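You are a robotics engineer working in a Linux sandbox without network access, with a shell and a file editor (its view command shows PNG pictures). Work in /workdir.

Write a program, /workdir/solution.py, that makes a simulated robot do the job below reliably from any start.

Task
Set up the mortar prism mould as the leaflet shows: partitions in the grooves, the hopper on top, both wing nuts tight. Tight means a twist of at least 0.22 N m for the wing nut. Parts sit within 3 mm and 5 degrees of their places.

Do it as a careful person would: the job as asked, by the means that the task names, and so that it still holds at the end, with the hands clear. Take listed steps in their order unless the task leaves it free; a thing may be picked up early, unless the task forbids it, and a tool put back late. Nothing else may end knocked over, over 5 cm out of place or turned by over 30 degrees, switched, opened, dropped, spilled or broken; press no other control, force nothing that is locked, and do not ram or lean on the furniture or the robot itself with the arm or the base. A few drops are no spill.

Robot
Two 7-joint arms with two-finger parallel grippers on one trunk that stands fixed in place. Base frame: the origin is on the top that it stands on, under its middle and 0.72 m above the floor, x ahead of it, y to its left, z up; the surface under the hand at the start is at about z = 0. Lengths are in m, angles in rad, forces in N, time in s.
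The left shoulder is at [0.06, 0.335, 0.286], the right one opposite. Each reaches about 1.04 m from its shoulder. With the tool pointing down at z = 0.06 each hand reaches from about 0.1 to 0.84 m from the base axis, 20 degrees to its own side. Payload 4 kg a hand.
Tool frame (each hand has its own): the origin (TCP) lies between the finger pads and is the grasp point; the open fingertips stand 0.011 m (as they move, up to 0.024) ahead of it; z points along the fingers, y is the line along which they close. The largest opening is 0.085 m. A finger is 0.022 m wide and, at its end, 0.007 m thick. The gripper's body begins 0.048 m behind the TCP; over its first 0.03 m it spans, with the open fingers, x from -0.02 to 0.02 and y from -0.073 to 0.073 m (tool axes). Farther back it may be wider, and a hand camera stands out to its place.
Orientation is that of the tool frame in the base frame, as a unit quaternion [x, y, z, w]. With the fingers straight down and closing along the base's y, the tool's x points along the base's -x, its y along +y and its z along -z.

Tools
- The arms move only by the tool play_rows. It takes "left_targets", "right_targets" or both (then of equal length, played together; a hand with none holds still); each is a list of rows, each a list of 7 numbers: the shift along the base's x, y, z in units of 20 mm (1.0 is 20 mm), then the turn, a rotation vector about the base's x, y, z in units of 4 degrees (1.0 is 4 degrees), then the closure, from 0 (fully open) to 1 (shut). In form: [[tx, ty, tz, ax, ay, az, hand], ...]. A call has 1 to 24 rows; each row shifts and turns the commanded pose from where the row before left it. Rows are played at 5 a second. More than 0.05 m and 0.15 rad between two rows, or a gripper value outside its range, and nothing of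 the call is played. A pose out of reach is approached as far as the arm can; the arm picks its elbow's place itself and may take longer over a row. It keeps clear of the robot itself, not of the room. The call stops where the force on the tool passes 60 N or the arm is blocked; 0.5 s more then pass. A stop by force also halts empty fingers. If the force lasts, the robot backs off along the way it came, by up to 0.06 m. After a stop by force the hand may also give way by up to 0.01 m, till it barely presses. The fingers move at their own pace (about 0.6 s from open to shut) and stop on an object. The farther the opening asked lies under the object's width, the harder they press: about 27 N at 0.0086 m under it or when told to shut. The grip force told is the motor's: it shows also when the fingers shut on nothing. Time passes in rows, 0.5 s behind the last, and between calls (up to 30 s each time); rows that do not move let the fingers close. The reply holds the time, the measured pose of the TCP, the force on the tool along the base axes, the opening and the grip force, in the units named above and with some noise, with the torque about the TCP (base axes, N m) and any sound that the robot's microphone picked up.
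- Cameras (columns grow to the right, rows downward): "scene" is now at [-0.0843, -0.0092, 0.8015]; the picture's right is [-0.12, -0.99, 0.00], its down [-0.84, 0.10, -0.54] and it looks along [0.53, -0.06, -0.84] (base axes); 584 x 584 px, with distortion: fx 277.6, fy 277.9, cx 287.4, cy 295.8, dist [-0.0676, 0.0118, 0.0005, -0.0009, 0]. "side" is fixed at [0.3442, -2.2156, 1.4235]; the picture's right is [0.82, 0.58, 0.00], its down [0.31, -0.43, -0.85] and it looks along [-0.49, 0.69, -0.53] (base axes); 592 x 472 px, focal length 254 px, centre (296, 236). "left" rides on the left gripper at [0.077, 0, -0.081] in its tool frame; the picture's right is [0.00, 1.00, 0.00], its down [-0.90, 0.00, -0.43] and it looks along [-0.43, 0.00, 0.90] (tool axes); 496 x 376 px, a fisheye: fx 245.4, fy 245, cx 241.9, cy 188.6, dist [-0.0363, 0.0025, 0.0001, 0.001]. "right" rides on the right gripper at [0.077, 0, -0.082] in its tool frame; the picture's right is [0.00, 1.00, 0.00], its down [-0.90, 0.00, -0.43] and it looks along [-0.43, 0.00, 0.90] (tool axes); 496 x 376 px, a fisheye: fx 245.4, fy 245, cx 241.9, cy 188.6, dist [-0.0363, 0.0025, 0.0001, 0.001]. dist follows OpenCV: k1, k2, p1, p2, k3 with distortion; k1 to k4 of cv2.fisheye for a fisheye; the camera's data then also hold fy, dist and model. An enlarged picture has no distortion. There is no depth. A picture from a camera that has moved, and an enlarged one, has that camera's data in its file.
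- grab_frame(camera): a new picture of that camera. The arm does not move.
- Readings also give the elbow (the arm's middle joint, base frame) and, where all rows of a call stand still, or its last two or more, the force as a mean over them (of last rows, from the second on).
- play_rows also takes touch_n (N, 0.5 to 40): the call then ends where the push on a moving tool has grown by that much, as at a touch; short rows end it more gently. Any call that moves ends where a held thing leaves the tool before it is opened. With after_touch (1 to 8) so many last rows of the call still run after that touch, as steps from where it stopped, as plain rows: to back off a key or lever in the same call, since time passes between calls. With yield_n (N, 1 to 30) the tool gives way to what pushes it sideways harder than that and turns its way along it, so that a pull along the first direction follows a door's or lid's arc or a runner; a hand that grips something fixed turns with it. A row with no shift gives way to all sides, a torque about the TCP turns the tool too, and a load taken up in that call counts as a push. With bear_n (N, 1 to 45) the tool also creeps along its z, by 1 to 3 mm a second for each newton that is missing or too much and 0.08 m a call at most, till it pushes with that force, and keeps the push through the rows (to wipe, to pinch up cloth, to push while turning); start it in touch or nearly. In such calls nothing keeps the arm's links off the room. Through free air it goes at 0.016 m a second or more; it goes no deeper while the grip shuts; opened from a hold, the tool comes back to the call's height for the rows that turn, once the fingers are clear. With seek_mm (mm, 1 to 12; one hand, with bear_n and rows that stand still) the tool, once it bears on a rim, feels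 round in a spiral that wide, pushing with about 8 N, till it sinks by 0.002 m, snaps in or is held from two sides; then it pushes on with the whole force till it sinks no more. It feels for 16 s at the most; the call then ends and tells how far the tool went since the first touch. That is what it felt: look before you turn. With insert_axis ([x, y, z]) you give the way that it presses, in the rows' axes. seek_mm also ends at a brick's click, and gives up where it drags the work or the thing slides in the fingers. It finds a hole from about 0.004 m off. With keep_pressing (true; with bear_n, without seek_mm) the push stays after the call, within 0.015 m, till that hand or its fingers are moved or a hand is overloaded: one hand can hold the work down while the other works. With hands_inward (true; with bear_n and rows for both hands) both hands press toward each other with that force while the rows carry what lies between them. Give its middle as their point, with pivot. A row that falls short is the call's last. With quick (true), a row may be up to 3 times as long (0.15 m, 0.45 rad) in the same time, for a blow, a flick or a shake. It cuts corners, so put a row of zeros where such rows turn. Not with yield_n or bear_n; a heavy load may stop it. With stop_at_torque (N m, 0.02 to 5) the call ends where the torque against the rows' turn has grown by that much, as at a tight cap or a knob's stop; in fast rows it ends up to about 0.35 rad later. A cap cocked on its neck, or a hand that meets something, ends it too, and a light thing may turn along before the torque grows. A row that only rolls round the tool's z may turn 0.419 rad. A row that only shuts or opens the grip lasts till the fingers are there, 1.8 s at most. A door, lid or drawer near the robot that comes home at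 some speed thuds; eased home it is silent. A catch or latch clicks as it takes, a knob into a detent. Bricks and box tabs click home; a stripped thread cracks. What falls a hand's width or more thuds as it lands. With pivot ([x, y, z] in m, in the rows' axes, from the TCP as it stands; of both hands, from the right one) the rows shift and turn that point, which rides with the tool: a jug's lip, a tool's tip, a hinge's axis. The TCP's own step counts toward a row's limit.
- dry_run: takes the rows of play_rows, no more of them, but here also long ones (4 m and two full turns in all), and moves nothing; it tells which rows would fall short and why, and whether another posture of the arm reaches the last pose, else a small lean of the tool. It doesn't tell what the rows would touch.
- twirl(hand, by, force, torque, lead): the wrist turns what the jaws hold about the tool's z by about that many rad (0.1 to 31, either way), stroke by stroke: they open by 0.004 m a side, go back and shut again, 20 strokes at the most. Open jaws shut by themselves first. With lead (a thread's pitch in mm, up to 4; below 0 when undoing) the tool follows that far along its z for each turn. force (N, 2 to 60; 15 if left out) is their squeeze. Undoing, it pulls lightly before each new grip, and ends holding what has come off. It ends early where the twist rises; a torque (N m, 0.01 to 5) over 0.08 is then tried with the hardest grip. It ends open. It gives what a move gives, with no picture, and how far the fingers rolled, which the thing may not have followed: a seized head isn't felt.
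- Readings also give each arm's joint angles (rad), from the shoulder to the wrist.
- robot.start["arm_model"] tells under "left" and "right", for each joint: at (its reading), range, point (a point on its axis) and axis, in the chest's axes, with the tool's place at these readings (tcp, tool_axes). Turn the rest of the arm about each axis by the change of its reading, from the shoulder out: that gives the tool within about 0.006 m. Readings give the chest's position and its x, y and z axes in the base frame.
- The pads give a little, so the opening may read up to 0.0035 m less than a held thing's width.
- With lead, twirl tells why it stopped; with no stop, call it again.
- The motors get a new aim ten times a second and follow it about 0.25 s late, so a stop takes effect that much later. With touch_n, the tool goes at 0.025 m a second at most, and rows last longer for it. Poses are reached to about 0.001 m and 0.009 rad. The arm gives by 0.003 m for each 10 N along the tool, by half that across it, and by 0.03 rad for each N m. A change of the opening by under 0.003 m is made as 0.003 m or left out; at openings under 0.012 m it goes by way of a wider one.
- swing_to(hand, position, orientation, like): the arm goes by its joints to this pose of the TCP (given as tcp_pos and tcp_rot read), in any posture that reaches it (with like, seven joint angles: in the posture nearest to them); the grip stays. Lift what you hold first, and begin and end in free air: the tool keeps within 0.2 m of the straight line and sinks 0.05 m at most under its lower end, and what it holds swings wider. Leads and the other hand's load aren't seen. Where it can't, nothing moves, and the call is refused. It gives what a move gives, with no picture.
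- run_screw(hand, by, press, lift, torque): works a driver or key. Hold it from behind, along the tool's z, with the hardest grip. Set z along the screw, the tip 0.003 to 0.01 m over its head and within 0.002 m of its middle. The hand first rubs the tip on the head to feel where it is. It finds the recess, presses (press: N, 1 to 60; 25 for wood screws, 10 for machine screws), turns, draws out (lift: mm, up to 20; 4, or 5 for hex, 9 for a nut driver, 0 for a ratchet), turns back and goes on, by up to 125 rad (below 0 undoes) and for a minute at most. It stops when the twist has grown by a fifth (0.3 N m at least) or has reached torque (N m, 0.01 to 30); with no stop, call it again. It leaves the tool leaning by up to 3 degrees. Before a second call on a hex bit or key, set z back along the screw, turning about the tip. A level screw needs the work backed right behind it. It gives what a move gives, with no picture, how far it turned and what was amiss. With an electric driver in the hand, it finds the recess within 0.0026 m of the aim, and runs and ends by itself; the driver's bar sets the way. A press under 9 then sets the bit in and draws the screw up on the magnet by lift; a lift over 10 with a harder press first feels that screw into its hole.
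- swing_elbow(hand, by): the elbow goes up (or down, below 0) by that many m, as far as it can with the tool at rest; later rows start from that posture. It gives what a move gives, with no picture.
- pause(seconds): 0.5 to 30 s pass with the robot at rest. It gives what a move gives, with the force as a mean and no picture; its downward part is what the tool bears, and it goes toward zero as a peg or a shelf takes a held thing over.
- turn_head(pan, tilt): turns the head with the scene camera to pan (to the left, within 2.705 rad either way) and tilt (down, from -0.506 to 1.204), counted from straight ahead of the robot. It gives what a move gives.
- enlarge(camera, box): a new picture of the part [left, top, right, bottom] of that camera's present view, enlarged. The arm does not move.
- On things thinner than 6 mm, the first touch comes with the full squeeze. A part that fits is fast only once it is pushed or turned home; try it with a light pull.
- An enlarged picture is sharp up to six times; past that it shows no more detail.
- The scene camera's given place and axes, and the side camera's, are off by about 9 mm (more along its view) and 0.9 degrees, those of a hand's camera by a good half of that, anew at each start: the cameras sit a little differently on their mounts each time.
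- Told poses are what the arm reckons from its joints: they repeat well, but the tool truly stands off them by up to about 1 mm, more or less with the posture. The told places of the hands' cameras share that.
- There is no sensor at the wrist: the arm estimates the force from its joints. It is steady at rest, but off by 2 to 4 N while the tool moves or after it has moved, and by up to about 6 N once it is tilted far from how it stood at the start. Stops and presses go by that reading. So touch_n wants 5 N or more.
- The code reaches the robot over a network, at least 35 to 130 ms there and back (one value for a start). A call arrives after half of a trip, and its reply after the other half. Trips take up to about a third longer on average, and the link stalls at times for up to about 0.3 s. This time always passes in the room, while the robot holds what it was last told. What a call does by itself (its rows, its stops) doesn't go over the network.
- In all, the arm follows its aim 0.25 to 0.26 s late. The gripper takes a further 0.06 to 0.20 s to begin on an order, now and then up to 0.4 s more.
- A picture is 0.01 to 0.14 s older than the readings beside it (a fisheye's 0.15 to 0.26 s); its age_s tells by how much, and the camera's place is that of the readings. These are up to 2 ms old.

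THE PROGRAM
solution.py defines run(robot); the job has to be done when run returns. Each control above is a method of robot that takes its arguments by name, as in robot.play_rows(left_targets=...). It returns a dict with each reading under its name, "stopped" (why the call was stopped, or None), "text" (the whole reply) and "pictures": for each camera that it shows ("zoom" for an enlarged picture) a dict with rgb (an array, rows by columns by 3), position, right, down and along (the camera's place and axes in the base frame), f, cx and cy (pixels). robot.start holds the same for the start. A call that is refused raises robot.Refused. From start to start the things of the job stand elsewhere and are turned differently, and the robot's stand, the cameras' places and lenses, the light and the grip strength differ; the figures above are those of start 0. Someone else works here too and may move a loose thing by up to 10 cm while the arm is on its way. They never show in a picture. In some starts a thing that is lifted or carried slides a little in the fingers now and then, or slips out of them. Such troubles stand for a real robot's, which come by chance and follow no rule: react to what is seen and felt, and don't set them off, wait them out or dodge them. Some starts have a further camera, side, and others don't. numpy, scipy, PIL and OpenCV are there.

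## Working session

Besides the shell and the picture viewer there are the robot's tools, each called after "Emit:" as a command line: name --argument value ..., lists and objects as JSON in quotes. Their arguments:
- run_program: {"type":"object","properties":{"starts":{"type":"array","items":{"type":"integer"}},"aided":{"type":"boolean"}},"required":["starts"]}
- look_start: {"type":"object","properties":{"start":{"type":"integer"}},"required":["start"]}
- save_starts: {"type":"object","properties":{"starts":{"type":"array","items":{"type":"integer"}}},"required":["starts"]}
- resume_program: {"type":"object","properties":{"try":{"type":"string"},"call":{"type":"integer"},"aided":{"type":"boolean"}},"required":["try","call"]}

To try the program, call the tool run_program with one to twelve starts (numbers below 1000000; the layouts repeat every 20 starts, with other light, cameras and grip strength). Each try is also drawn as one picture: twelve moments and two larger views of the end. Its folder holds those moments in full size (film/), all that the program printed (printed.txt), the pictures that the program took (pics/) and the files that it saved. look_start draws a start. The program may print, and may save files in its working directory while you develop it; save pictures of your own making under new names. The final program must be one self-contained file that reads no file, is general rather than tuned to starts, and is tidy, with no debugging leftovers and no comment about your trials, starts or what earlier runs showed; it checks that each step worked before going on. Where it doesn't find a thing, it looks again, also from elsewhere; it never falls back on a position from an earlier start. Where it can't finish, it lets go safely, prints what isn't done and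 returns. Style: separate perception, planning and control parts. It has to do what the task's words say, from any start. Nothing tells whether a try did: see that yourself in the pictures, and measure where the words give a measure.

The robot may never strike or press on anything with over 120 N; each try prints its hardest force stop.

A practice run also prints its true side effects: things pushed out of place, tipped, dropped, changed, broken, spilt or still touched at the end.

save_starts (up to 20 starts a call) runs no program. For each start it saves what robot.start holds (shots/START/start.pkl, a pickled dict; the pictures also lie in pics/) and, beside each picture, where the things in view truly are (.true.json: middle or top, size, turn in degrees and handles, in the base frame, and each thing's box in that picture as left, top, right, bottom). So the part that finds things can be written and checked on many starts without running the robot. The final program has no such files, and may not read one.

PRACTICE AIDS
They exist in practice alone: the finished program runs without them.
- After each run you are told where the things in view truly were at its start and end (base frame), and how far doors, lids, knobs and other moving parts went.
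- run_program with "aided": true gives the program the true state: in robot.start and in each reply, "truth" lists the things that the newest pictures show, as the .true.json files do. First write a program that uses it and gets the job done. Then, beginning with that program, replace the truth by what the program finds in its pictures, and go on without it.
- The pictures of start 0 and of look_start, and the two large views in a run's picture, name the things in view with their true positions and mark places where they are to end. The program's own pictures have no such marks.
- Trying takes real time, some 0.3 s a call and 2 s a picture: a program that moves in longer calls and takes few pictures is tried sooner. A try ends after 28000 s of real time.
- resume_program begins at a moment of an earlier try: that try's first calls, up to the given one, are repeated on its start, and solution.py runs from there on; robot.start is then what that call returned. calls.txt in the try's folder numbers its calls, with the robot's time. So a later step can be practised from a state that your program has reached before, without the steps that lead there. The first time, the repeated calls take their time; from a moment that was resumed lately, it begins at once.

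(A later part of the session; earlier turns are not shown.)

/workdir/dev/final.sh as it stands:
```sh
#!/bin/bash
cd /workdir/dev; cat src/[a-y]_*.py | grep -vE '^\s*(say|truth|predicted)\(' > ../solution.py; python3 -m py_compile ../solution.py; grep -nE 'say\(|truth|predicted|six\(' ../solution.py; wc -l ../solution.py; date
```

```bash
cd /workdir/dev; ./final.sh; sed -n 1,520p ../solution.py
```

```text
3328 ../solution.py
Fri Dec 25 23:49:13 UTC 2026
import contextlib
import copy
import functools
import heapq
import itertools

import cv2
import numpy as np
from scipy import ndimage
from scipy.optimize import least_squares
from scipy.spatial.transform import Rotation

# ======================================================================
# Geometry: poses are 4 x 4 matrices, lengths in m, angles in rad
# ======================================================================

MM = 0.001
DEG = np.pi / 180
X, Y, Z = np.eye(3)


def unit(v):
    v = np.asarray(v, float)
    return v / np.maximum(np.linalg.norm(v, axis=-1, keepdims=True), 1e-12)


def wrap(angle, period=2 * np.pi):
    return (angle + period / 2) % period - period / 2


def pose(position=(0, 0, 0), rotation=None):
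    T = np.eye(4)
    T[:3, 3] = position
    if rotation is not None:
        T[:3, :3] = rotation
    return T


def shift(x=0.0, y=0.0, z=0.0):
    return pose((x, y, z))


def turn(axis, angle):
    return pose(rotation=Rotation.from_rotvec(unit(axis) * angle).as_matrix())


def flat_pose(x, y, z, yaw):
    return shift(x, y, z) @ turn(Z, yaw)


def small_motion(six):
    """The pose for a shift and a rotation vector."""
    return pose(six[:3], Rotation.from_rotvec(six[3:6]).as_matrix())


def inverse(T):
    return pose(-T[:3, :3].T @ T[:3, 3], T[:3, :3].T)


def apply(T, points):
    return np.asarray(points, float) @ T[:3, :3].T + T[:3, 3]


def moved(T, by):
    """T shifted along the base axes."""
    return pose(by) @ T


def rotation_between(A, B):
    """The rotation vector, in base axes, that turns pose A into pose B."""
    return Rotation.from_matrix(B[:3, :3] @ A[:3, :3].T).as_rotvec()


def distance(A, B):
    return float(np.linalg.norm(A[:3, 3] - B[:3, 3]))


def angle_between(A, B):
    return float(np.linalg.norm(rotation_between(A, B)))


def blend(A, B, share):
    R = Rotation.from_rotvec(share * rotation_between(A, B)).as_matrix() @ A[:3, :3]
    return pose(A[:3, 3] + share * (B[:3, 3] - A[:3, 3]), R)


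def yaw_of(T):
    return float(np.arctan2(T[1, 0], T[0, 0]))


def tilt_of(T):
    """The angle between the pose's z and the vertical."""
    return float(np.arccos(np.clip(T[2, 2], -1, 1)))


# The tool pointing down, with its camera on the side of the base's +x.
DOWN = turn(X, np.pi)


class Solids:
    """A set of boxes and upright cylinders, each with its own pose."""

    def __init__(self, poses=(), halves=(), rounds=()):
        self.poses = np.array(poses, float).reshape(-1, 4, 4)
        self.halves = np.array(halves, float).reshape(-1, 3)
        self.rounds = np.array(rounds, bool)

    def __add__(self, other):
        return Solids(np.concatenate([self.poses, other.poses]),
                      np.concatenate([self.halves, other.halves]),
                      np.concatenate([self.rounds, other.rounds]))

    def __len__(self):
        return len(self.poses)

    def at(self, T):
        return Solids(T @ self.poses, self.halves, self.rounds)

    def grown(self, by):
        return Solids(self.poses, self.halves + by, self.rounds)

    def only(self, keep):
        return Solids(self.poses[keep], self.halves[keep], self.rounds[keep])

    def corners(self):
        """Sixteen points round each solid, whose hull is the solid."""
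        a = np.arange(8) * np.pi / 4 + np.pi / 8
        ring = np.array([(x, y, z) for z in (-1, 1) for x, y in 1.04 * np.stack([np.cos(a), np.sin(a)], axis=1)])
        local = np.where(self.rounds[:, None, None], ring, np.sign(ring)) * self.halves[:, None]
        return local @ self.poses[:, :3, :3].transpose(0, 2, 1) + self.poses[:, None, :3, 3]

    def _local(self, points):
        return (points[None] - self.poses[:, None, :3, 3]) @ self.poses[:, :3, :3]

    def gaps(self, points):
        """Signed distances, one row for each solid and one column for each point."""
        local = np.abs(self._local(points))
        over = local - self.halves[:, None]
        if self.rounds.any():
            radial = np.hypot(local[self.rounds, :, 0], local[self.rounds, :, 1])
            over[self.rounds, :, 0] = radial - self.halves[self.rounds, :1]
            over[self.rounds, :, 1] = -1.0
        a, b, c = over[..., 0], over[..., 1], over[..., 2]
        outside = np.sqrt(np.maximum(a, 0) ** 2 + np.maximum(b, 0) ** 2 + np.maximum(c, 0) ** 2)
        return outside + np.minimum(np.maximum(np.maximum(a, b), c), 0)

    def hide(self, points, eye):
        """Which points lie behind a solid, seen from the eye."""
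        if not len(self):
            return np.zeros(len(points), bool)
        start = self._local(eye[None])
        way = self._local(points) - start
        way = np.where(np.abs(way) < 1e-9, 1e-9, way)
        a, b = (-self.halves[:, None] - start) / way, (self.halves[:, None] - start) / way
        enter, leave = np.minimum(a, b).max(axis=2), np.maximum(a, b).min(axis=2)
        if self.rounds.any():
            s, w = start[self.rounds, :, :2], way[self.rounds, :, :2]
            square = (w * w).sum(2)
            middle = -(s * w).sum(2) / square
            rest = middle ** 2 - ((s * s).sum(2) - self.halves[self.rounds, :1] ** 2) / square
            half = np.where(rest > 0, np.sqrt(np.abs(rest)), -1.0)
            enter[self.rounds] = np.maximum(enter[self.rounds], middle - half)
            leave[self.rounds] = np.minimum(leave[self.rounds], middle + half)
        return ((enter < leave) & (enter < 1) & (leave > 0)).any(axis=0)


def box(x0, x1, y0, y1, z0, z1):
    low, high = np.sort([[x0, y0, z0], [x1, y1, z1]], axis=0)
    return Solids([pose((low + high) / 2)], [(high - low) / 2], [False])


def cylinder(x, y, radius, z0, z1):
    return Solids([shift(x, y, (z0 + z1) / 2)], [(radius, radius, abs(z1 - z0) / 2)], [True])


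def union(solids):
    return sum(solids, Solids())


class Shape:
    """A rigid thing: its solids, and the edges by which it is seen.

    An edge point is a row of place, tangent, outward direction, spread and weight.
    A bevel shows as two lines, which lie by the spread to either side of its points.
    """

    def __init__(self, solids):
        self.solids, self.rows, self.shafts = solids, np.empty((0, 13)), []

    @property
    def points(self):
        return self.rows[:, :3]

    @staticmethod
    def _rows(points, tangents, outward, weight, spread=0):
        vectors = [np.broadcast_to(v, points.shape) for v in (points, tangents, outward, spread)]
        return np.hstack([*vectors, np.full((len(points), 1), weight)])

    def line(self, a, b, step=3 * MM, weight=1.0, outward=0, spread=0):
        a, b = np.array(a, float), np.array(b, float)
        n = max(3, round(np.linalg.norm(b - a) / step))
        points = a + np.linspace(1, n, n)[:, None] / (n + 1) * (b - a)
        self.rows = np.vstack([self.rows, self._rows(points, unit(b - a), outward, weight, spread)])

    def outline(self, corners, step=3 * MM, weight=1.0):
        """A level polygon, anticlockwise round the material."""
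        for a, b in zip(corners, corners[1:] + corners[:1]):
            self.line(a, b, step, weight, np.cross(unit(np.subtract(b, a)), Z))

    def rectangle(self, x0, x1, y0, y1, z, step=3 * MM, weight=1.0):
        self.outline([(x0, y0, z), (x1, y0, z), (x1, y1, z), (x0, y1, z)], step, weight)

    def circle(self, x, y, radius, z, n=16, weight=1.0, facing=1):
        a = np.arange(n) * 2 * np.pi / n
        out = np.stack([np.cos(a), np.sin(a), 0 * a], axis=1)
        ring = self._rows((x, y, z) + radius * out, np.cross(Z, out), facing * out, weight)
        self.rows = np.vstack([self.rows, ring])

    def hole(self, x, y, radius, z, n=16, weight=1.0):
        self.circle(x, y, radius, z, n, weight, facing=-1)

    def shaft(self, x, y, radius, z0, z1, n=8, weight=1.0):
        """The two outlines of an upright cylinder, which depend on the viewpoint."""
        self.shafts.append((np.array([x, y, 0.0]), radius, np.linspace(z0, z1, n + 2)[1:-1], weight))

    def edges(self, eye):
        """The edge points for an eye in the shape's own frame."""
        rows = [self.rows]
        for foot, radius, heights, weight in self.shafts:
            away = np.hypot(*(eye - foot)[:2])
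            if away > 1.5 * radius:
                bearing = np.arctan2(eye[1] - foot[1], eye[0] - foot[0])
                for a in bearing + np.array([-1, 1]) * np.arccos(radius / away):
                    out = np.array([np.cos(a), np.sin(a), 0])
                    rows.append(self._rows(foot + radius * out + heights[:, None] * Z, Z, out, weight))
        return np.vstack(rows)


class Group:
    """Several shapes that are fitted as one rigid thing."""

    def __init__(self, members):
        self.members = members
        self.solids = union(shape.solids.at(T) for shape, T in members)
        self.points = np.vstack([apply(T, shape.points) for shape, T in members])

    def edges(self, eye):
        placed = []
        for shape, T in self.members:
            rows = shape.edges(apply(inverse(T), eye))
            vectors = rows[:, 3:12].reshape(-1, 3) @ T[:3, :3].T
            placed.append(np.hstack([apply(T, rows[:, :3]), vectors.reshape(-1, 9), rows[:, 12:]]))
        return np.vstack(placed)


# ======================================================================
# The gripper, in its tool frame
# ======================================================================

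FULL_OPENING = 0.085
PAD_LENGTH, PAD_HALF_WIDTH, PAD_THICKNESS = 0.0375, 0.011, 0.0075


def finger_joints(opening):
    """(y, z) of the joints of one finger's linkage: inner, pad, outer, elbow and drive."""
    inner, drive = np.array([0.0132, -0.0775]), np.array([0.0306, -0.0835])
    lean = np.arcsin((opening / 2 + PAD_THICKNESS - inner[0]) / 0.0575)
    pad = inner + 0.0575 * np.array([np.sin(lean), np.cos(lean)])
    swing = 0.570 - lean
    elbow = drive + 0.0318 * np.array([np.cos(swing), np.sin(swing)])
    return inner, pad, pad + (0.018, -0.0065), elbow, drive


def tip_ahead(opening):
    """How far the fingertips stand ahead of the TCP."""
    return finger_joints(opening)[1][1] + 0.0445


def gripper_solids(opening):
    """The fingers and the palm, as they hide things from the hand's camera."""
    inner, pad, outer, elbow, drive = finger_joints(opening)
    tip, near = tip_ahead(opening), opening / 2

    def link(a, b, half_width):
        length = np.linalg.norm(b - a) / 2 + 0.007
        slope = turn(X, np.arctan2(b[1] - a[1], b[0] - a[0]))
        return box(-half_width, half_width, -length, length, -0.007, 0.007).at(shift(0, *(a + b) / 2) @ slope)

    finger = union([box(-PAD_HALF_WIDTH, PAD_HALF_WIDTH, near, near + PAD_THICKNESS, tip - PAD_LENGTH, tip),
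                    box(-0.011, 0.011, near, near + 0.014, pad[1], tip - 0.015),
                    link(inner, pad, 0.0195), link(pad, outer, 0.0135),
                    link(outer, elbow, 0.0135), link(elbow, drive, 0.0135)])
    return finger + finger.at(turn(Z, np.pi)) + box(-0.0375, 0.0375, -0.043, 0.043, -0.14, -0.066)


class Spheres:
    """A moving body as a cloud of spheres, for clearance checks."""

    def __init__(self, centres=(), radii=()):
        self.centres = np.array(centres, float).reshape(-1, 3)
        self.radii = np.zeros(len(self.centres)) + radii

    def __add__(self, other):
        return Spheres(np.vstack([self.centres, other.centres]), np.concatenate([self.radii, other.radii]))

    def at(self, T):
        return Spheres(apply(T, self.centres), self.radii)


def lattice(xs, ys, zs):
    return np.array(list(itertools.product(xs, ys, zs)))


@functools.lru_cache(maxsize=256)
def gripper_spheres(opening):
    """The whole hand: fingers, palm and camera."""
    inner, pad, outer, elbow, drive = finger_joints(opening)
    tip, near, r = tip_ahead(opening), opening / 2, PAD_THICKNESS / 2

    def link(a, b, half_width, n):
        xs = np.linspace(0.007 - half_width, half_width - 0.007, 2 + (half_width > 0.015))
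        return Spheres([(x, y, z) for y, z in np.linspace(a, b, n) for x in xs], 0.0072)

    finger = (Spheres(lattice(np.linspace(-0.0075, 0.0075, 4), [near + r], tip - np.linspace(r, 0.034, 6)), r)
              + Spheres(lattice([-0.011, 0, 0.011], [near, near + PAD_THICKNESS], [tip]), 0.0)
              + link((near + 0.007, tip - 0.022), pad, 0.012, 3) + link(inner, pad, 0.0195, 5)
              + link(outer, elbow, 0.0135, 5) + link(elbow, drive, 0.0135, 3))
    palm = (Spheres(lattice([-0.02, 0.02], [-0.025, 0, 0.025], [-0.083]), 0.02)
            + Spheres(lattice([0], [0], [-0.105, -0.13]), 0.043))
    camera = (Spheres(lattice([0.055, 0.08], [-0.015, 0.015], [-0.095]), 0.02)
              + Spheres(lattice([0.058], [-0.026, 0, 0.026], [-0.153]), 0.026)
              + Spheres(lattice([-0.04], [0], [-0.115]), 0.022))
    return finger + finger.at(turn(Z, np.pi)) + palm + camera


def covering_spheres(solids, step=0.02):
    """Spheres that roughly cover the solids."""
    cover = Spheres()
    for T, half in zip(solids.poses, solids.halves):
        counts = np.ceil(2 * half / step).astype(int)
        ticks = [(np.arange(n) + 0.5) * 2 * h / n - h for h, n in zip(half, counts)]
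        cover += Spheres(apply(T, lattice(*ticks)), np.linalg.norm(half / counts))
    return cover


# ======================================================================
# The parts of the kit
# ======================================================================

BASE_HALF, BASE_TOP = (0.100, 0.145), 0.012
PIN_X, PIN_Y, PIN_TOP = 0.050, 0.087, 0.0263
STUD_Y, STUD_TOP, COLLAR_TOP = 0.128, 0.095, 0.0512
PLATE_HEIGHT = 0.040
END_PLATE_SIZE, PARTITION_SIZE = np.array([(0.180, 0.014, PLATE_HEIGHT), (0.166, 0.010, PLATE_HEIGHT)])
LEAFLET_LEAN, RACK_HEIGHT = 22 * DEG, 0.015
GROOVES, GROOVE_WIDTH, GROOVE_DEPTH = (-0.075, -0.025, 0.025, 0.075), 0.0114, 0.0036
HOPPER_HEIGHT, EAR_THICKNESS = 0.028, 0.006
SLEEVE_HEIGHT, SLEEVE_RADIUS = 0.026, 0.011
HUB_HEIGHT, HUB_RADIUS, NUT_HEIGHT, NUT_SPAN = 0.013, 0.009, 0.025, 0.042
SLEEVE_TOP = BASE_TOP + PLATE_HEIGHT + EAR_THICKNESS + SLEEVE_HEIGHT
LEDGES = 0.005, BASE_TOP + PLATE_HEIGHT + EAR_THICKNESS, BASE_TOP + PLATE_HEIGHT + HOPPER_HEIGHT
NUT_TRAVEL, PITCH = 7 * MM, 1.25 * MM
WING_THICKNESS = 0.0044
WING = [(0.009, 0.003), (0.0138, 0.0043), (0.021, 0.015), (0.0205, 0.023), (0.0155, 0.025), (0.009, 0.0135)]


def base_shape():
    """The base plate. Origin: on the table under its middle; the studs lie along y."""
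    hx, hy = BASE_HALF
    shape = Shape(box(-hx, hx, -hy, hy, 0, BASE_TOP - 0.5 * MM))
    shape.rectangle(-hx + 0.6 * MM, hx - 0.6 * MM, -hy + 0.6 * MM, hy - 0.6 * MM, BASE_TOP, 5 * MM, 0.4)
    for b in (-1, 1):
        y = b * STUD_Y
        shape.solids += cylinder(0, y, 0.008, 0, COLLAR_TOP) + cylinder(0, y, 0.004, 0, STUD_TOP - MM)
        shape.circle(0, y, 0.0031, STUD_TOP, 12)
        shape.circle(0, y, 0.008, COLLAR_TOP, 24)
        shape.shaft(0, y, 0.004, COLLAR_TOP, STUD_TOP, 12)
        shape.shaft(0, y, 0.008, BASE_TOP, COLLAR_TOP, 6, 0.5)
        for a in (-1, 1):
            shape.solids += cylinder(a * PIN_X, b * PIN_Y, 0.003, 0, PIN_TOP - 2 * MM)
            shape.circle(a * PIN_X, b * PIN_Y, 0.0017, PIN_TOP, 12)
            shape.circle(a * 0.085, b * 0.130, 0.00335, 0.0145, 16)
            shape.hole(a * 0.085, b * 0.130, 0.0016, 0.0145, 8)
    return shape


def end_plate_shape():
    """An end plate. Origin: its middle; x runs along it, z up, and the grooves face +y."""
    hx, hy, hz = END_PLATE_SIZE / 2
    corners = [(-hx, hy), (-hx, -hy), (hx, -hy), (hx, hy)]
    solids = box(-hx, hx, -hy, hy - GROOVE_DEPTH, -hz, hz)
    for x in GROOVES[::-1]:
        a, b = x + GROOVE_WIDTH / 2, x - GROOVE_WIDTH / 2
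        solids += box(corners[-1][0], a, 0, hy, -hz, hz)
        corners += [(a, hy), (a, hy - GROOVE_DEPTH), (b, hy - GROOVE_DEPTH), (b, hy)]
    shape = Shape(solids + box(corners[-1][0], -hx, 0, hy, -hz, hz))
    for z in (-hz, hz):
        shape.outline([(x, y, z) for x, y in corners], 2.5 * MM)
        for x in (-PIN_X, PIN_X):
            shape.hole(x, 0, 0.0034, z, 20)
    for x, y in corners:
        shape.line((x, y, -hz), (x, y, hz), 5 * MM, 0.6)
    return shape


def partition_shape():
    """A partition, with bevelled edges. Origin: its middle; x runs along it, z up."""
    half, bevel = PARTITION_SIZE / 2, MM
    shape = Shape(Solids([np.eye(4)], [half - bevel / 2], [False]))
    for i, a, b in itertools.product(range(3), (-1, 1), (-1, 1)):
        along, u, v = np.roll(np.eye(3), -i, axis=0) * [[1], [a], [b]]
        middle, end = (u + v) * (half - bevel / 2), along * (half - bevel)
        shape.line(middle - end, middle + end, min(end.sum() / 8, 3 * MM), 1.0, unit(u + v), (u - v) * bevel / 2)
    return shape


def hopper_shape():
    """The hopper. Origin: the middle of its underside; the ears lie along x."""
    top, ear = HOPPER_HEIGHT, EAR_THICKNESS
    shape = Shape(union(box(a * 0.080, a * 0.086, -0.076, 0.076, 0, top)
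                        + box(-0.086, 0.086, a * 0.070, a * 0.076, 0, top)
                        + box(-0.086, 0.086, a * 0.022, a * 0.028, 0, top)
                        + box(a * 0.086, a * 0.142, -0.014, 0.014, 0, ear) for a in (-1, 1)))
    shape.rectangle(-0.086, 0.086, -0.076, 0.076, top - 0.3 * MM, 5 * MM)
    for y0, y1 in ((-0.070, -0.028), (-0.022, 0.022), (0.028, 0.070)):
        shape.rectangle(0.080, -0.080, y0, y1, top - 0.3 * MM, 5 * MM)
    for a in (-1, 1):
        for b in (-1, 1):
            shape.line((a * 0.086, b * 0.0138, ear), (a * 0.142, b * 0.0138, ear))
        shape.line((a * 0.1418, -0.014, ear), (a * 0.1418, 0.014, ear))
        shape.hole(a * STUD_Y, 0, 0.005, ear, 20)
    return shape


def sleeve_shape():
    """A sleeve. Origin: its middle; z is its axis."""
    half = SLEEVE_HEIGHT / 2
    shape = Shape(cylinder(0, 0, SLEEVE_RADIUS, -half, half))
    for z in (-half, half):
        shape.circle(0, 0, SLEEVE_RADIUS - 0.1 * MM, z, 40)
        shape.hole(0, 0, 0.0056, z, 20, 0.5)
    shape.shaft(0, 0, SLEEVE_RADIUS, -half, half, 10)
    return shape


def nut_shape():
    """A wing nut. Origin: the middle of its underside; z is its axis, the wings lie along x."""
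    wing = (box(-0.0035, 0.0035, -0.0022, 0.0022, -0.0095, 0.0095).at(shift(0.0145, 0, 0.014) @ turn(Y, 0.54))
            + box(0.016, 0.0205, -0.0022, 0.0022, 0.015, 0.023))
    shape = Shape(cylinder(0, 0, HUB_RADIUS, 0, HUB_HEIGHT) + wing + wing.at(turn(Z, np.pi)))
    for z in (0, HUB_HEIGHT):
        shape.circle(0, 0, HUB_RADIUS - 0.25 * MM, z, 32)
        shape.hole(0, 0, 0.0047, z, 20, 0.7)
    shape.shaft(0, 0, HUB_RADIUS, 0, HUB_HEIGHT, 6)
    for a, y in itertools.product((-1, 1), (-0.0017, 0.0017)):
        for (x0, z0), (x1, z1) in zip(WING, WING[1:]):
            shape.line((a * x0, y, z0), (a * x1, y, z1), 1.5 * MM, 0.7)
    return shape


class Rest:
    """One way in which a part lies on the bench.

    `lay` is the part's pose in a level frame at `height`; the look repeats after the yaw `period`;
    `play` is how far it may be off this way of lying: in height, and in tilt about x and y.
    """

    def __init__(self, name, shape, lay, height, period, play):
        self.name, self.lay, self.height, self.period, self.play = name, lay, height, period, play
        self.shape = Group([(shape, lay)])
        self.lowest = -self.shape.points[:, 2].min()


class Kind:
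    """A kind of part: how many there are, its colour, its shape and the ways it can lie."""

    def __init__(self, name, count, colour, shape, rests):
        self.name, self.count, self.colour, self.shape = name, count, colour, shape
        self.rests = [Rest(label, shape, *details) for label, *details in rests]
        self.spheres = covering_spheres(shape.solids, 0.01)


def plate_kind(name, count, shape, size, faces):
    """`faces` are the quarter turns that lay the plate on a face that looks different."""
    rests = [("upright", np.eye(4), PLATE_HEIGHT / 2 + 3 * MM, len(faces) * np.pi, (5 * MM, 0.02, 0.002))]
    rests += [("flat", turn(X, face * np.pi / 2), size[1] / 2 + MM, np.pi, (4 * MM, 0.08, 0.03)) for face in faces]
    return Kind(name, count, None, shape, rests)


LEVEL = (0.3 * MM, 0.003, 0.003)
ON_SIDE = turn(X, np.pi / 2)
BASE = Kind("base", 1, "red", base_shape(), [("upright", np.eye(4), 0, np.pi, (0.1 * MM, 1e-4, 1e-4))])
END_PLATE = plate_kind("end plate", 2, end_plate_shape(), END_PLATE_SIZE, (1, -1))
PARTITION = plate_kind("partition", 4, partition_shape(), PARTITION_SIZE, (1,))
HOPPER = Kind("hopper", 1, "green", hopper_shape(), [("upright", np.eye(4), 0, np.pi, (2 * MM, 0.02, 0.01))])
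SLEEVE = Kind("sleeve", 2, "black", sleeve_shape(), [
    ("upright", np.eye(4), SLEEVE_HEIGHT / 2, 0, LEVEL), ("lying", ON_SIDE, SLEEVE_RADIUS, np.pi, LEVEL)])
NUT = Kind("wing nut", 2, "gold", nut_shape(), [
    ("upright", shift(0, 0, -0.01), 0.01, np.pi, LEVEL),
    *[("lying", turn(Y, roll) @ ON_SIDE @ shift(0, 0, -0.011), HUB_RADIUS, 2 * np.pi, (0.3 * MM, 0.003, 0.15))
      for roll in (0, -0.3, 0.3)],
    ("on its wings", turn(X, 2.09) @ shift(0, 0, -0.011), 0.0088, 2 * np.pi, (0.5 * MM, 0.03, 0.01))])
THICKNESS = {END_PLATE: END_PLATE_SIZE[1], PARTITION: PARTITION_SIZE[1]}
PARTS, SMALL_PARTS = (END_PLATE, PARTITION, HOPPER, SLEEVE, NUT), (SLEEVE, NUT)


# ======================================================================
# Perception: pictures, and fitting a shape's edges to them
# ======================================================================


class Mount:
    """How a camera truly sits, as a correction to its told pose, and the colour that it gives the bench top."""

    def __init__(self):
        self.error, self.bench_colour = np.eye(4), None


class View:
    """One picture with its camera. `blinds` (solids) and `arms` (spheres) are the robot in it."""
```

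```bash
cd /workdir/dev; sed -n 520,980p ../solution.py
```

```text
    """One picture with its camera. `blinds` (solids) and `arms` (spheres) are the robot in it."""

    def __init__(self, picture, mount, blinds=None, arms=None):
        self.rgb = np.asarray(picture["rgb"])
        self.height, self.width = self.rgb.shape[:2]
        axes = np.array([picture["right"], picture["down"], picture["along"]]).T
        self.told = pose(picture["position"], Rotation.from_matrix(axes).as_matrix())
        self.mount = mount
        self.blinds, self.arms = blinds or Solids(), arms or Spheres()
        self.f = np.array([picture["f"], picture.get("fy", picture["f"])])
        self.centre = np.array([picture["cx"], picture["cy"]])
        self.model, self.dist = picture.get("model"), picture.get("dist")
        if self.model is None:
            self.centre = self.centre - 0.5
        self.smooth = cv2.GaussianBlur(self.rgb.astype(np.float32), (0, 0), 0.7)
        self.tone = np.log(self.smooth + 25)

    @property
    def camera(self):
        return self.told @ self.mount.error

    @property
    def eye(self):
        return self.camera[:3, 3]

    def colours(self):
        return Colours(self)

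    def clear(self):
        """The pixels that show the room and not the robot."""
        hidden = silhouette(self.project(self.blinds.corners()), (self.height, self.width))
        away = np.linalg.norm(self.arms.centres - self.eye, axis=1)
        ahead = (self.arms.centres - self.eye) @ self.camera[:3, 2]
        for pixel, radius, reach, depth in zip(self.project(self.arms.centres), self.arms.radii, away, ahead):
            if depth > 0.3 * reach:
                size = self.f[0] * radius / reach * (reach / depth) ** (0.5 if self.model == "fisheye" else 1.5)
                cv2.circle(hidden, (int(pixel[0]), int(pixel[1])), int(size), 1, -1)
        hidden = cv2.dilate(hidden, disc(int(0.025 * self.f[0])))
        return self.inside(np.moveaxis(np.indices(hidden.shape)[::-1], 0, 2)) & (hidden == 0)

    def hiding(self, solids):
        """This view with more that is in the way."""
        view = copy.copy(self)
        view.blinds = self.blinds + solids
        return view

    def project(self, points, camera=None):
        p = apply(inverse(self.camera if camera is None else camera), points)
        if self.model == "fisheye":
            radius = np.maximum(np.hypot(p[..., 0], p[..., 1]), 1e-9)
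            angle = np.arctan2(radius, p[..., 2])
            bent = angle * np.polyval([*self.dist[::-1], 1], angle ** 2)
            flat = p[..., :2] * np.where(angle < 1.6, bent / radius, 1e4)[..., None]
        else:
            flat = p[..., :2] / np.maximum(p[..., 2:], 1e-4)
            if self.model == "radial":
                square = np.minimum((flat ** 2).sum(-1, keepdims=True), 3.0)
                flat = flat * (1 + square * (self.dist[0] + square * self.dist[1]))
        return self.centre + self.f * flat

    def locate(self, pixel, height):
        """The point at that height which shows at the pixel."""
        wanted = (np.asarray(pixel, float) - self.centre) / self.f
        flat = wanted.copy()
        for _ in range(12):
            shown = (self.project(np.r_[flat, 1.0], np.eye(4)) - self.centre) / self.f
            flat += (wanted - shown) * (1 + flat @ flat * (self.model == "fisheye")) ** 0.7
        ray = self.camera[:3, :3] @ np.r_[flat, 1.0]
        return self.eye + ray * (height - self.eye[2]) / min(ray[2], -0.05)

    def inside(self, pixels, border=2):
        inside = ((pixels > border) & (pixels < (self.width - 1 - border, self.height - 1 - border))).all(-1)
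        if self.model == "fisheye":
            inside &= np.linalg.norm(pixels - self.centre, axis=-1) < 0.97 * self.f[0]
        return inside

    def sees(self, points, others=None):
        """Which of the points are in the picture and not hidden."""
        seen = self.inside(self.project(points))
        screens = self.blinds if others is None else self.blinds + others
        seen[seen] = ~screens.hide(points[seen], self.eye)
        return seen


def disc(radius):
    return cv2.getStructuringElement(cv2.MORPH_ELLIPSE, (2 * radius + 1,) * 2)


def silhouette(pieces, size):
    """A mask of the convex pieces, each given by the pixels of its corners."""
    mask = np.zeros(size, np.uint8)
    for corners in (np.clip(pieces, -4000, 4000) * 8).astype(np.int32):
        cv2.fillConvexPoly(mask, cv2.convexHull(corners), 1, shift=3)
    return mask


def sample(image, pixels):
    """The image at a two-dimensional array of pixel places."""
    pixels = np.clip(pixels, -9, 9999).astype(np.float32)
    return cv2.remap(image, pixels[..., 0], pixels[..., 1], cv2.INTER_LINEAR, borderMode=cv2.BORDER_REPLICATE)


class EdgeProfiles:
    """The picture's edge strength across each visible edge point of a shape."""

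    STEPS = np.arange(-20, 21)

    def __init__(self, view, shape, T, reach, others):
        rows = shape.edges(apply(inverse(T), view.eye))
        screens = shape.solids.grown(-0.3 * MM).at(T) + others.grown(0.5 * MM)
        rows = rows[view.sees(apply(T, rows[:, :3]), screens)]
        self.points, tangents, self.outward, spread = np.split(rows[:, :12], 4, axis=1)
        self.weights = rows[:, 12]
        self.view, self.count = view, len(rows)
        if not self.count:
            return
        placed = apply(T, self.points)
        self.pixels = view.project(placed)
        along = unit(view.project(apply(T, self.points + 0.1 * MM * tangents)) - self.pixels)
        self.normals = along[:, ::-1] * (1, -1)
        self.scale = view.f[0] / np.maximum(apply(inverse(view.camera), placed)[:, 2], 0.02)
        stride = np.maximum(reach * self.scale / 14, 0.5)
        self.offsets = stride[:, None] * self.STEPS
        across = self.pixels[:, None] + self.offsets[..., None] * self.normals[:, None]
        span = np.maximum(stride, 1.0)[:, None, None] * self.normals[:, None]

        def contrast(at):
            slope = sum(sample(view.tone, at + span + side * along[:, None])
                        - sample(view.tone, at - span + side * along[:, None]) for side in (-1.5, 0, 1.5)) / 3
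            return np.sqrt((slope ** 2).mean(axis=2))

        apart = (view.project(apply(T, self.points + spread)) - self.pixels)[:, None]
        strength = np.sqrt(contrast(across + apart) * contrast(across - apart)) if spread.any() else contrast(across)
        before, after = np.roll(strength, 1, axis=1), np.roll(strength, -1, axis=1)
        peak = (strength > before) & (strength >= after) & view.inside(across)
        peak[:, [0, -1]] = False
        bend = np.minimum(before - 2 * strength + after, -1e-6)
        self.offsets = self.offsets + peak * stride[:, None] * 0.5 * (before - after) / bend
        self.peaks = peak * strength ** 2 / (strength ** 2 + 0.07 ** 2) * (0.5 + 0.5 * np.minimum(strength / 0.4, 1))

    def shifts(self, T, swell, camera=None):
        """How far, in pixels, each edge point moves across its edge under another pose."""
        points = apply(T, self.points + swell * self.outward)
        return ((self.view.project(points, camera) - self.pixels) * self.normals).sum(1)


class Fit:
    """A fitted pose, the share of its edges that the pictures show, and its uncertainty."""

    def __init__(self, T, support=0.0, count=0, sigma=np.full(6, np.inf)):
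        self.pose, self.support, self.count, self.sigma = T, support, count, sigma


def fit_shape(views, shape, guess, sigma, reach, others=None, mount=None, prior=None):
    """Fit a shape's pose, and a camera's mount if given, to the edges in the views.

    The pose may leave `prior` (the guess by default) by about `sigma`: three shifts and three
    turns in its own frame. Edges are sought as far as `reach` from their guessed places. Bevels
    and glare make a thing look a little thinner or thicker, so that swell is fitted too.
    """
    others = Solids() if others is None else others
    prior = guess if prior is None else prior
    sigma = np.array([*sigma, *([5 * MM] * 3 + [0.7 * DEG] * 3 if mount else []), 0.3 * MM])
    poses = [inverse(prior) @ guess] + ([mount.error] if mount else [])
    x = np.concatenate([np.r_[T[:3, 3], Rotation.from_matrix(T[:3, :3]).as_rotvec()] for T in poses] + [[0.0]])

    def shifts(profiles, x):
        T = prior @ small_motion(x)
        error = small_motion(x[6:]) if mount else None
        return np.concatenate([p.shifts(T, x[-1], p.view.told @ error if p.view.mount is mount else None)
                               for p in profiles])

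    for window in (reach, max(reach / 2.5, 0.6 * MM), 0.5 * MM):
        profiles = [EdgeProfiles(v, shape, prior @ small_motion(x), window, others) for v in views]
        profiles = [p for p in profiles if p.count]
        if not profiles:
            return Fit(guess)
        now = shifts(profiles, x)
        J = np.stack([(shifts(profiles, x + step) - now) / 1e-5 for step in 1e-5 * np.eye(len(x))], axis=1)
        offsets, peaks, scale, weights = (np.concatenate([getattr(p, name) for p in profiles])
                                          for name in ("offsets", "peaks", "scale", "weights"))
        offsets = offsets - now[:, None]
        noise = np.hypot(0.5, 0.15 * MM * scale)
        change = np.zeros(len(x))
        for width in np.geomspace(0.7 * window, 0.25 * window, 8):
            spread = np.hypot(noise, width * scale)
            likely = peaks * np.exp(-0.5 * ((offsets - (J @ change)[:, None]) / spread[:, None]) ** 2)
            total = likely.sum(1)
            target = (likely * offsets).sum(1) / np.maximum(total, 1e-9)
            trust = weights * total / (total + 0.15) / spread ** 2 / 4
            normal = (J.T * trust) @ J + np.diag(sigma ** -2.0)
            change = np.linalg.solve(normal, J.T @ (trust * target) - x / sigma ** 2)
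        x = x + change
        if mount:
            mount.error = small_motion(x[6:])
    close = np.abs(offsets - (J @ change)[:, None]) < 2.2 * noise[:, None]
    support = np.average(np.minimum((peaks * close).max(1) / 0.4, 1), weights=weights)
    return Fit(prior @ small_motion(x), float(support), len(weights), np.sqrt(np.diag(np.linalg.inv(normal)))[:6])


def bench_colour(view, shades):
    """The commonest of a picture's shades over the work area: the bench top's reddishness, yellowishness and light."""
    pixels = view.project(lattice(np.arange(0.1, 0.55, 0.006), np.arange(-0.55, 0.42, 0.006), [0]))
    columns, rows = pixels[view.inside(pixels)].astype(int).T
    shades = shades[rows, columns][view.clear[rows, columns]]
    ticks = np.arange(-0.3, 0.6, 0.01)
    counts = ndimage.gaussian_filter(np.histogram2d(shades[:, 0], shades[:, 1], ticks)[0], 1.5)
    peak = ticks[list(np.unravel_index(counts.argmax(), counts.shape))] + 0.005
    return np.median(shades[(np.abs(shades[:, :2] - peak) < 0.04).all(axis=1)], axis=0)


class Colours:
    """A picture's pixels sorted by material. Colours are judged against the bench top's in the camera's first picture."""

    def __init__(self, view):
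        red, green, blue = np.moveaxis(np.log(view.smooth + 12), 2, 0)
        shades = np.dstack([red - green, green - blue, green])
        if view.mount.bench_colour is None:
            view.mount.bench_colour = bench_colour(view, shades)
        shades = shades - view.mount.bench_colour
        bench = (np.abs(shades) < (0.04, 0.04, 0.8)).all(axis=2)
        if bench.mean() > 0.02:
            shades -= np.median(shades[bench], axis=0)
        reddish, yellowish, light = np.moveaxis(shades, 2, 0)
        warm = reddish + yellowish
        self.bench = (np.abs(warm) < 0.13) & (np.abs(reddish - yellowish) < 0.11) & (np.abs(light + 0.1) < 0.5)
        self.pale = (warm < -0.13) & (reddish > -0.25) & (light > -0.45)
        self.steel = (warm < -0.13) & (reddish > -0.3)
        self.red = reddish - yellowish > 0.22
        self.green = (reddish - yellowish < -0.2) & (reddish < -0.25)
        self.gold = (yellowish > 0.3) & (yellowish - reddish > 0.25) & ~self.green
        near_gold = cv2.dilate(self.gold.astype(np.uint8), disc(4)) > 0
        self.gold |= near_gold & (light > 0.15) & (yellowish - reddish > 0.1)
        self.black = ((light < -0.8) | self.steel & (light < 0)) & ~self.green & ~self.red & ~self.gold


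# ======================================================================
# Perception: finding the parts and the room
# ======================================================================


class Thing:
    """A part as it was seen. `frame` is the level frame of its rest, `ground` the height that it lies on."""

    def __init__(self, kind, rest, frame, score=0.0, ground=0.0):
        self.kind, self.rest, self.frame, self.score, self.ground = kind, rest, frame, score, ground

    @property
    def pose(self):
        return self.frame @ self.rest.lay

    @property
    def place(self):
        return self.frame[:3, 3]

    @property
    def solids(self):
        return self.rest.shape.solids.at(self.frame)

    @property
    def points(self):
        return apply(self.frame, self.rest.shape.points)

    def fitted(self, views, reach, others=None, mount=None):
        """The thing with its pose fitted to the views; its score is the share of edges seen."""
        rest, size = self.rest, np.abs(self.rest.shape.points).max()
        prior = flat_pose(*self.place[:2], self.ground + rest.height, yaw_of(self.frame))
        sigma = [2 * reach, 2 * reach, *rest.play, 2 * reach / size if rest.period else 1e-4]
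        fit = fit_shape(views, rest.shape, self.frame, sigma, reach, others, mount, prior)
        sunk = self.ground - apply(fit.pose, rest.shape.points)[:, 2].min()
        if sunk > MM:
            sigma[2] = 0.2 * MM
            fit = fit_shape(views, rest.shape, lifted(fit.pose, sunk), sigma, min(reach, 0.004), others)
        return Thing(self.kind, rest, fit.pose, fit.support * min(fit.count / 30, 1), self.ground)


def match_blob(view, kind, blob, ground=0.0):
    """The poses of a part whose silhouettes suit a mask, the best first; the score is the overlap."""
    rows, columns = np.nonzero(blob)
    centre = np.array([columns.mean(), rows.mean()])
    zoom = 30 / (np.hypot(columns - centre[0], rows - centre[1]).max() + 1)
    size, middle = (96, 96), np.array([48.0, 48.0])
    smooth = cv2.GaussianBlur(blob.astype(np.float32), (0, 0), 0.4 / min(zoom, 1))
    seen = cv2.warpAffine(smooth, np.c_[zoom * np.eye(2), middle - zoom * centre], size) > 0.5

    def trial(rest, corners, spot, yaw):
        pieces = (view.project(apply(flat_pose(*spot, yaw), corners)) - centre) * zoom + middle
        moments = cv2.moments(silhouette(pieces, size))
        off = middle - np.array([moments["m10"], moments["m01"]]) / max(moments["m00"], 1)
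        drawn = silhouette(pieces + off, size) > 0
        return (drawn & seen).sum() / max((drawn | seen).sum(), 1), yaw, off

    matches = []
    for rest in kind.rests:
        corners = rest.shape.solids.corners()
        height = ground + rest.height
        spot = view.locate(centre, height + corners[..., 2].mean())
        spot[2] = height
        coarse = [trial(rest, corners, spot, yaw) for yaw in np.arange(0, rest.period + 1e-6, 15 * DEG)[:24]]
        coarse.sort(key=lambda t: -t[0])
        rivals = [t for t in coarse if abs(wrap(t[1] - coarse[0][1], rest.period or 1)) > 0.6]
        for _, rough, off in coarse[:1] + rivals[:1]:
            near = view.locate(view.project(spot) + off / zoom, height)
            steps = np.linspace(-8, 8, 7) * DEG if rest.period else [0]
            overlap, yaw, off = max((trial(rest, corners, near, rough + s) for s in steps), key=lambda t: t[0])
            near = view.locate(view.project(near) + off / zoom, height)
            matches.append(Thing(kind, rest, flat_pose(*near, yaw), overlap, ground))
    return sorted(matches, key=lambda thing: -thing.score)


def ground_at(base, points):
    """The height of what lies under the points: the base plate or the bench."""
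    return BASE_TOP * (np.abs(apply(inverse(base.frame), points)[..., :2]) < BASE_HALF).all(axis=-1)


def find_by_colour(view, kind, ground=0.0, base=None):
    """For each patch of the part's colour and about its size, the poses that suit it."""
    rest = kind.rests[0]
    mask = (getattr(view.colours, kind.colour) & view.clear).astype(np.uint8)
    pixel = view.eye[2] / view.f[0]
    grain = disc(int(np.clip(2 * MM / pixel, 1, 8)))
    mask = cv2.morphologyEx(mask, cv2.MORPH_CLOSE, grain)
    if kind is not HOPPER:
        mask = ndimage.binary_fill_holes(mask).astype(np.uint8)
    if kind is SLEEVE:
        mask = cv2.morphologyEx(mask, cv2.MORPH_OPEN, grain, iterations=2)
    count, labels, stats, centres = cv2.connectedComponentsWithStats(mask)
    found = []
    for i in np.flatnonzero(stats[1:, cv2.CC_STAT_AREA] >= 12) + 1:
        spot = view.locate(centres[i], rest.height + (ground or 0))
        pixels = view.project(apply(pose(spot), rest.shape.solids.corners()))
        expected = cv2.contourArea(cv2.convexHull(np.clip(pixels, -4000, 4000).reshape(-1, 2).astype(np.float32)))
        if 0.2 < stats[i, cv2.CC_STAT_AREA] / max(expected, 1) < 1.8 and within_reach(spot):
            found.append(match_blob(view, kind, labels == i, ground_at(base, spot) if ground is None else ground))
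    return found


def within_reach(point):
    return point[0] > 0.03 and np.hypot(point[0] - 0.06, abs(point[1]) - 0.335) < 0.75


class BenchMap:
    """The bench from above: where any view shows its bare top, and where something pale stands."""

    STEP = 0.003

    def __init__(self, views):
        xs, ys = np.arange(-0.05, 1.0, self.STEP), np.arange(-0.9, 0.9, self.STEP)
        self.cells = np.stack(np.broadcast_arrays(xs[:, None], ys[None], 0.0), axis=2)
        bench, pale, seen = np.zeros((3, len(xs), len(ys)))
        for view in views:
            layers = np.dstack([view.colours.bench, view.colours.pale, view.clear]) & view.clear[..., None]
            pixels = view.project(self.cells)
            steep = np.linalg.norm(self.cells - view.eye, axis=2) < 2.5 * view.eye[2]
            votes = (sample(layers.astype(np.float32), pixels) > 0.6) & steep[..., None]
            bench, pale, seen = bench + votes[..., 0], pale + votes[..., 1], seen + votes[..., 2]
        self.seen = seen > 0
        self.bare = self.patches((bench > 0) & (bench >= pale), 2, 0.01)
        self.plain = bench > 0.7 * seen
        self.pale, self.paleness = (pale > 0) & ~self.bare, pale / np.maximum(seen, 1)

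    def patches(self, mask, radius, area):
        """The mask without its thin parts and its patches under that area."""
        mask = cv2.morphologyEx(mask.astype(np.uint8), cv2.MORPH_OPEN, disc(radius))
        count, labels, stats, _ = cv2.connectedComponentsWithStats(mask)
        return (stats[:, cv2.CC_STAT_AREA] * self.STEP ** 2 > area)[labels] & (mask > 0)

    def boundary(self, region, beyond, bearings):
        """The straight line along which `region` best gives way to `beyond`, facing one of the bearings.

        Returns a level frame on that line, with x across it, and the ends of the stretch along its y.
        """
        rim = region & ~ndimage.binary_erosion(region, border_value=1)
        rim = self.cells[rim & (cv2.dilate(beyond.astype(np.uint8), disc(3)) > 0)][:, :2]
        bulk = self.cells[::4, ::4][region[::4, ::4]][:, :2]
        ticks, best = np.arange(-1.5, 1.5, self.STEP), (0, 0, 0)
        for bearing in bearings:
            normal = np.array([np.cos(bearing), np.sin(bearing)])
            on_line = ndimage.gaussian_filter1d(np.histogram(rim @ normal, ticks)[0].astype(float), 1.5)
            past = len(bulk) - np.roll(np.cumsum(np.histogram(bulk @ normal, ticks)[0]), -4)
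            score = on_line - 0.2 * past
            best = max(best, (score.max(), bearing, ticks[score.argmax()] + self.STEP))
        frame = turn(Z, best[1]) @ shift(best[2])
        along = rim[np.abs(rim @ frame[:2, 0] - best[2]) < 0.012] @ frame[:2, 1]
        return (frame, along.min(), along.max()) if best[0] > 4 else (frame, 0.0, 0.0)

    def pale_share(self, frame, near, far, start, end):
        """How pale the views show a rectangle of that frame."""
        x, y, _ = np.moveaxis(apply(inverse(frame), self.cells), 2, 0)
        strip = self.seen & (x > near) & (x < far) & (y > start) & (y < end)
        return self.paleness[strip].mean() if strip.sum() > 500 else 0.0

    def walls(self):
        """The walls by their sides. They stand where the bare top ends along a straight line, with something pale beyond."""
        walls = {}
        for side, paleness in ((-90, 0.8), (0, 0.6), (90, 0.8)):
            frame, start, end = self.boundary(self.bare, self.seen & ~self.bare, np.arange(side - 15, side + 15, 0.25) * DEG)
            if end - start > 0.1 and self.pale_share(frame, 0.03, 0.15, start, end) > paleness:
                walls[side] = box(0, 1, -2, 2, -0.1, 2).at(frame)
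        return walls

    def leaflets(self, walls):
        """Leaflets are large pale patches within the walls. They lean back from their feet."""
        inside = np.ones(self.pale.shape, bool)
        for frame, half in zip(walls.poses, walls.halves):
            inside &= apply(inverse(frame), self.cells)[..., 0] < -half[0] - 0.02
        labels, count = ndimage.label(self.patches(self.pale & inside, 1, 0.012))
        leaflets = Solids()
        for sheet in (labels == i + 1 for i in range(count)):
            frame, start, end = self.boundary(sheet, self.bare, np.arange(150, 210, 0.5) * DEG)
            if frame[0, 3] > 0.2 and end - start > 0.08 and self.pale_share(frame, -0.22, -0.005, start, end) > 0.6:
                sides = start - 0.005, end + 0.005
                leaflets += (box(-0.03, 0, *sides, 0, 0.3).at(frame @ turn(Y, -LEAFLET_LEAN))
                             + box(-0.2, -0.1, *sides, 0, 0.28).at(frame))
        return leaflets

    def elbow_room(self, known):
        """For a coarse grid of places, how far the bare top reaches round each, but for the known solids."""
        away = known.gaps(self.cells.reshape(-1, 3)).min(axis=0, initial=1).reshape(self.plain.shape)
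        free = self.patches(self.plain | (away < 0.012) | self.bare & (away < 0.04), 1, 0.01)
        room = ndimage.distance_transform_edt(free, self.STEP)
        return self.cells[::7, ::7].reshape(-1, 3), room[::7, ::7].ravel()


def colour_share(views, colour, points):
    """For a two-dimensional array of points, the share of the views that show a colour there."""
    votes = np.zeros((*points.shape[:2], 2))
    for view in views:
        layers = np.dstack([getattr(view.colours, colour) & view.clear, view.clear]).astype(np.float32)
        steepness = (view.eye[2] - points[..., 2]) / np.linalg.norm(points - view.eye, axis=2)
        votes += steepness[..., None] ** 4 * sample(layers, view.project(points))
    return (votes[..., 0] / (votes[..., 1] + 0.02)).astype(np.float32)


class ColourSlice:
    """A slice through the room at some height over the ground, with each cell's share of a colour.

    The views agree only where a surface of that colour truly lies at that height.
    """

    STEP = 0.002

    def __init__(self, views, colour, height, base, solids):
        xs, ys = np.arange(-0.05, 0.8, self.STEP), np.arange(-0.8, 0.8, self.STEP)
        self.cells = np.stack(np.broadcast_arrays(xs[:, None], ys[None], height), axis=2)
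        self.cells[..., 2] += ground_at(base, self.cells)
        self.share, self.base, self.solids = colour_share(views, colour, self.cells), base, solids

    def vacant(self, point):
        return within_reach(point) and self.solids.gaps(point[None] - 0.006 * Z).min() > 3 * MM

    def bars(self, length, width, least=0.35):
        """Level frames of the bars of about that size, with x along them, the clearest first."""
        size = int(np.hypot(*self.share.shape))
        middle = np.array(self.share.shape[::-1]) / 2
        along, across = round(length / self.STEP) | 1, round(width / self.STEP) | 1
        flank, end = across // 2 + 4, along // 2 + 6
        peaks = []
        for angle in np.arange(0, 180, 3.0):
```

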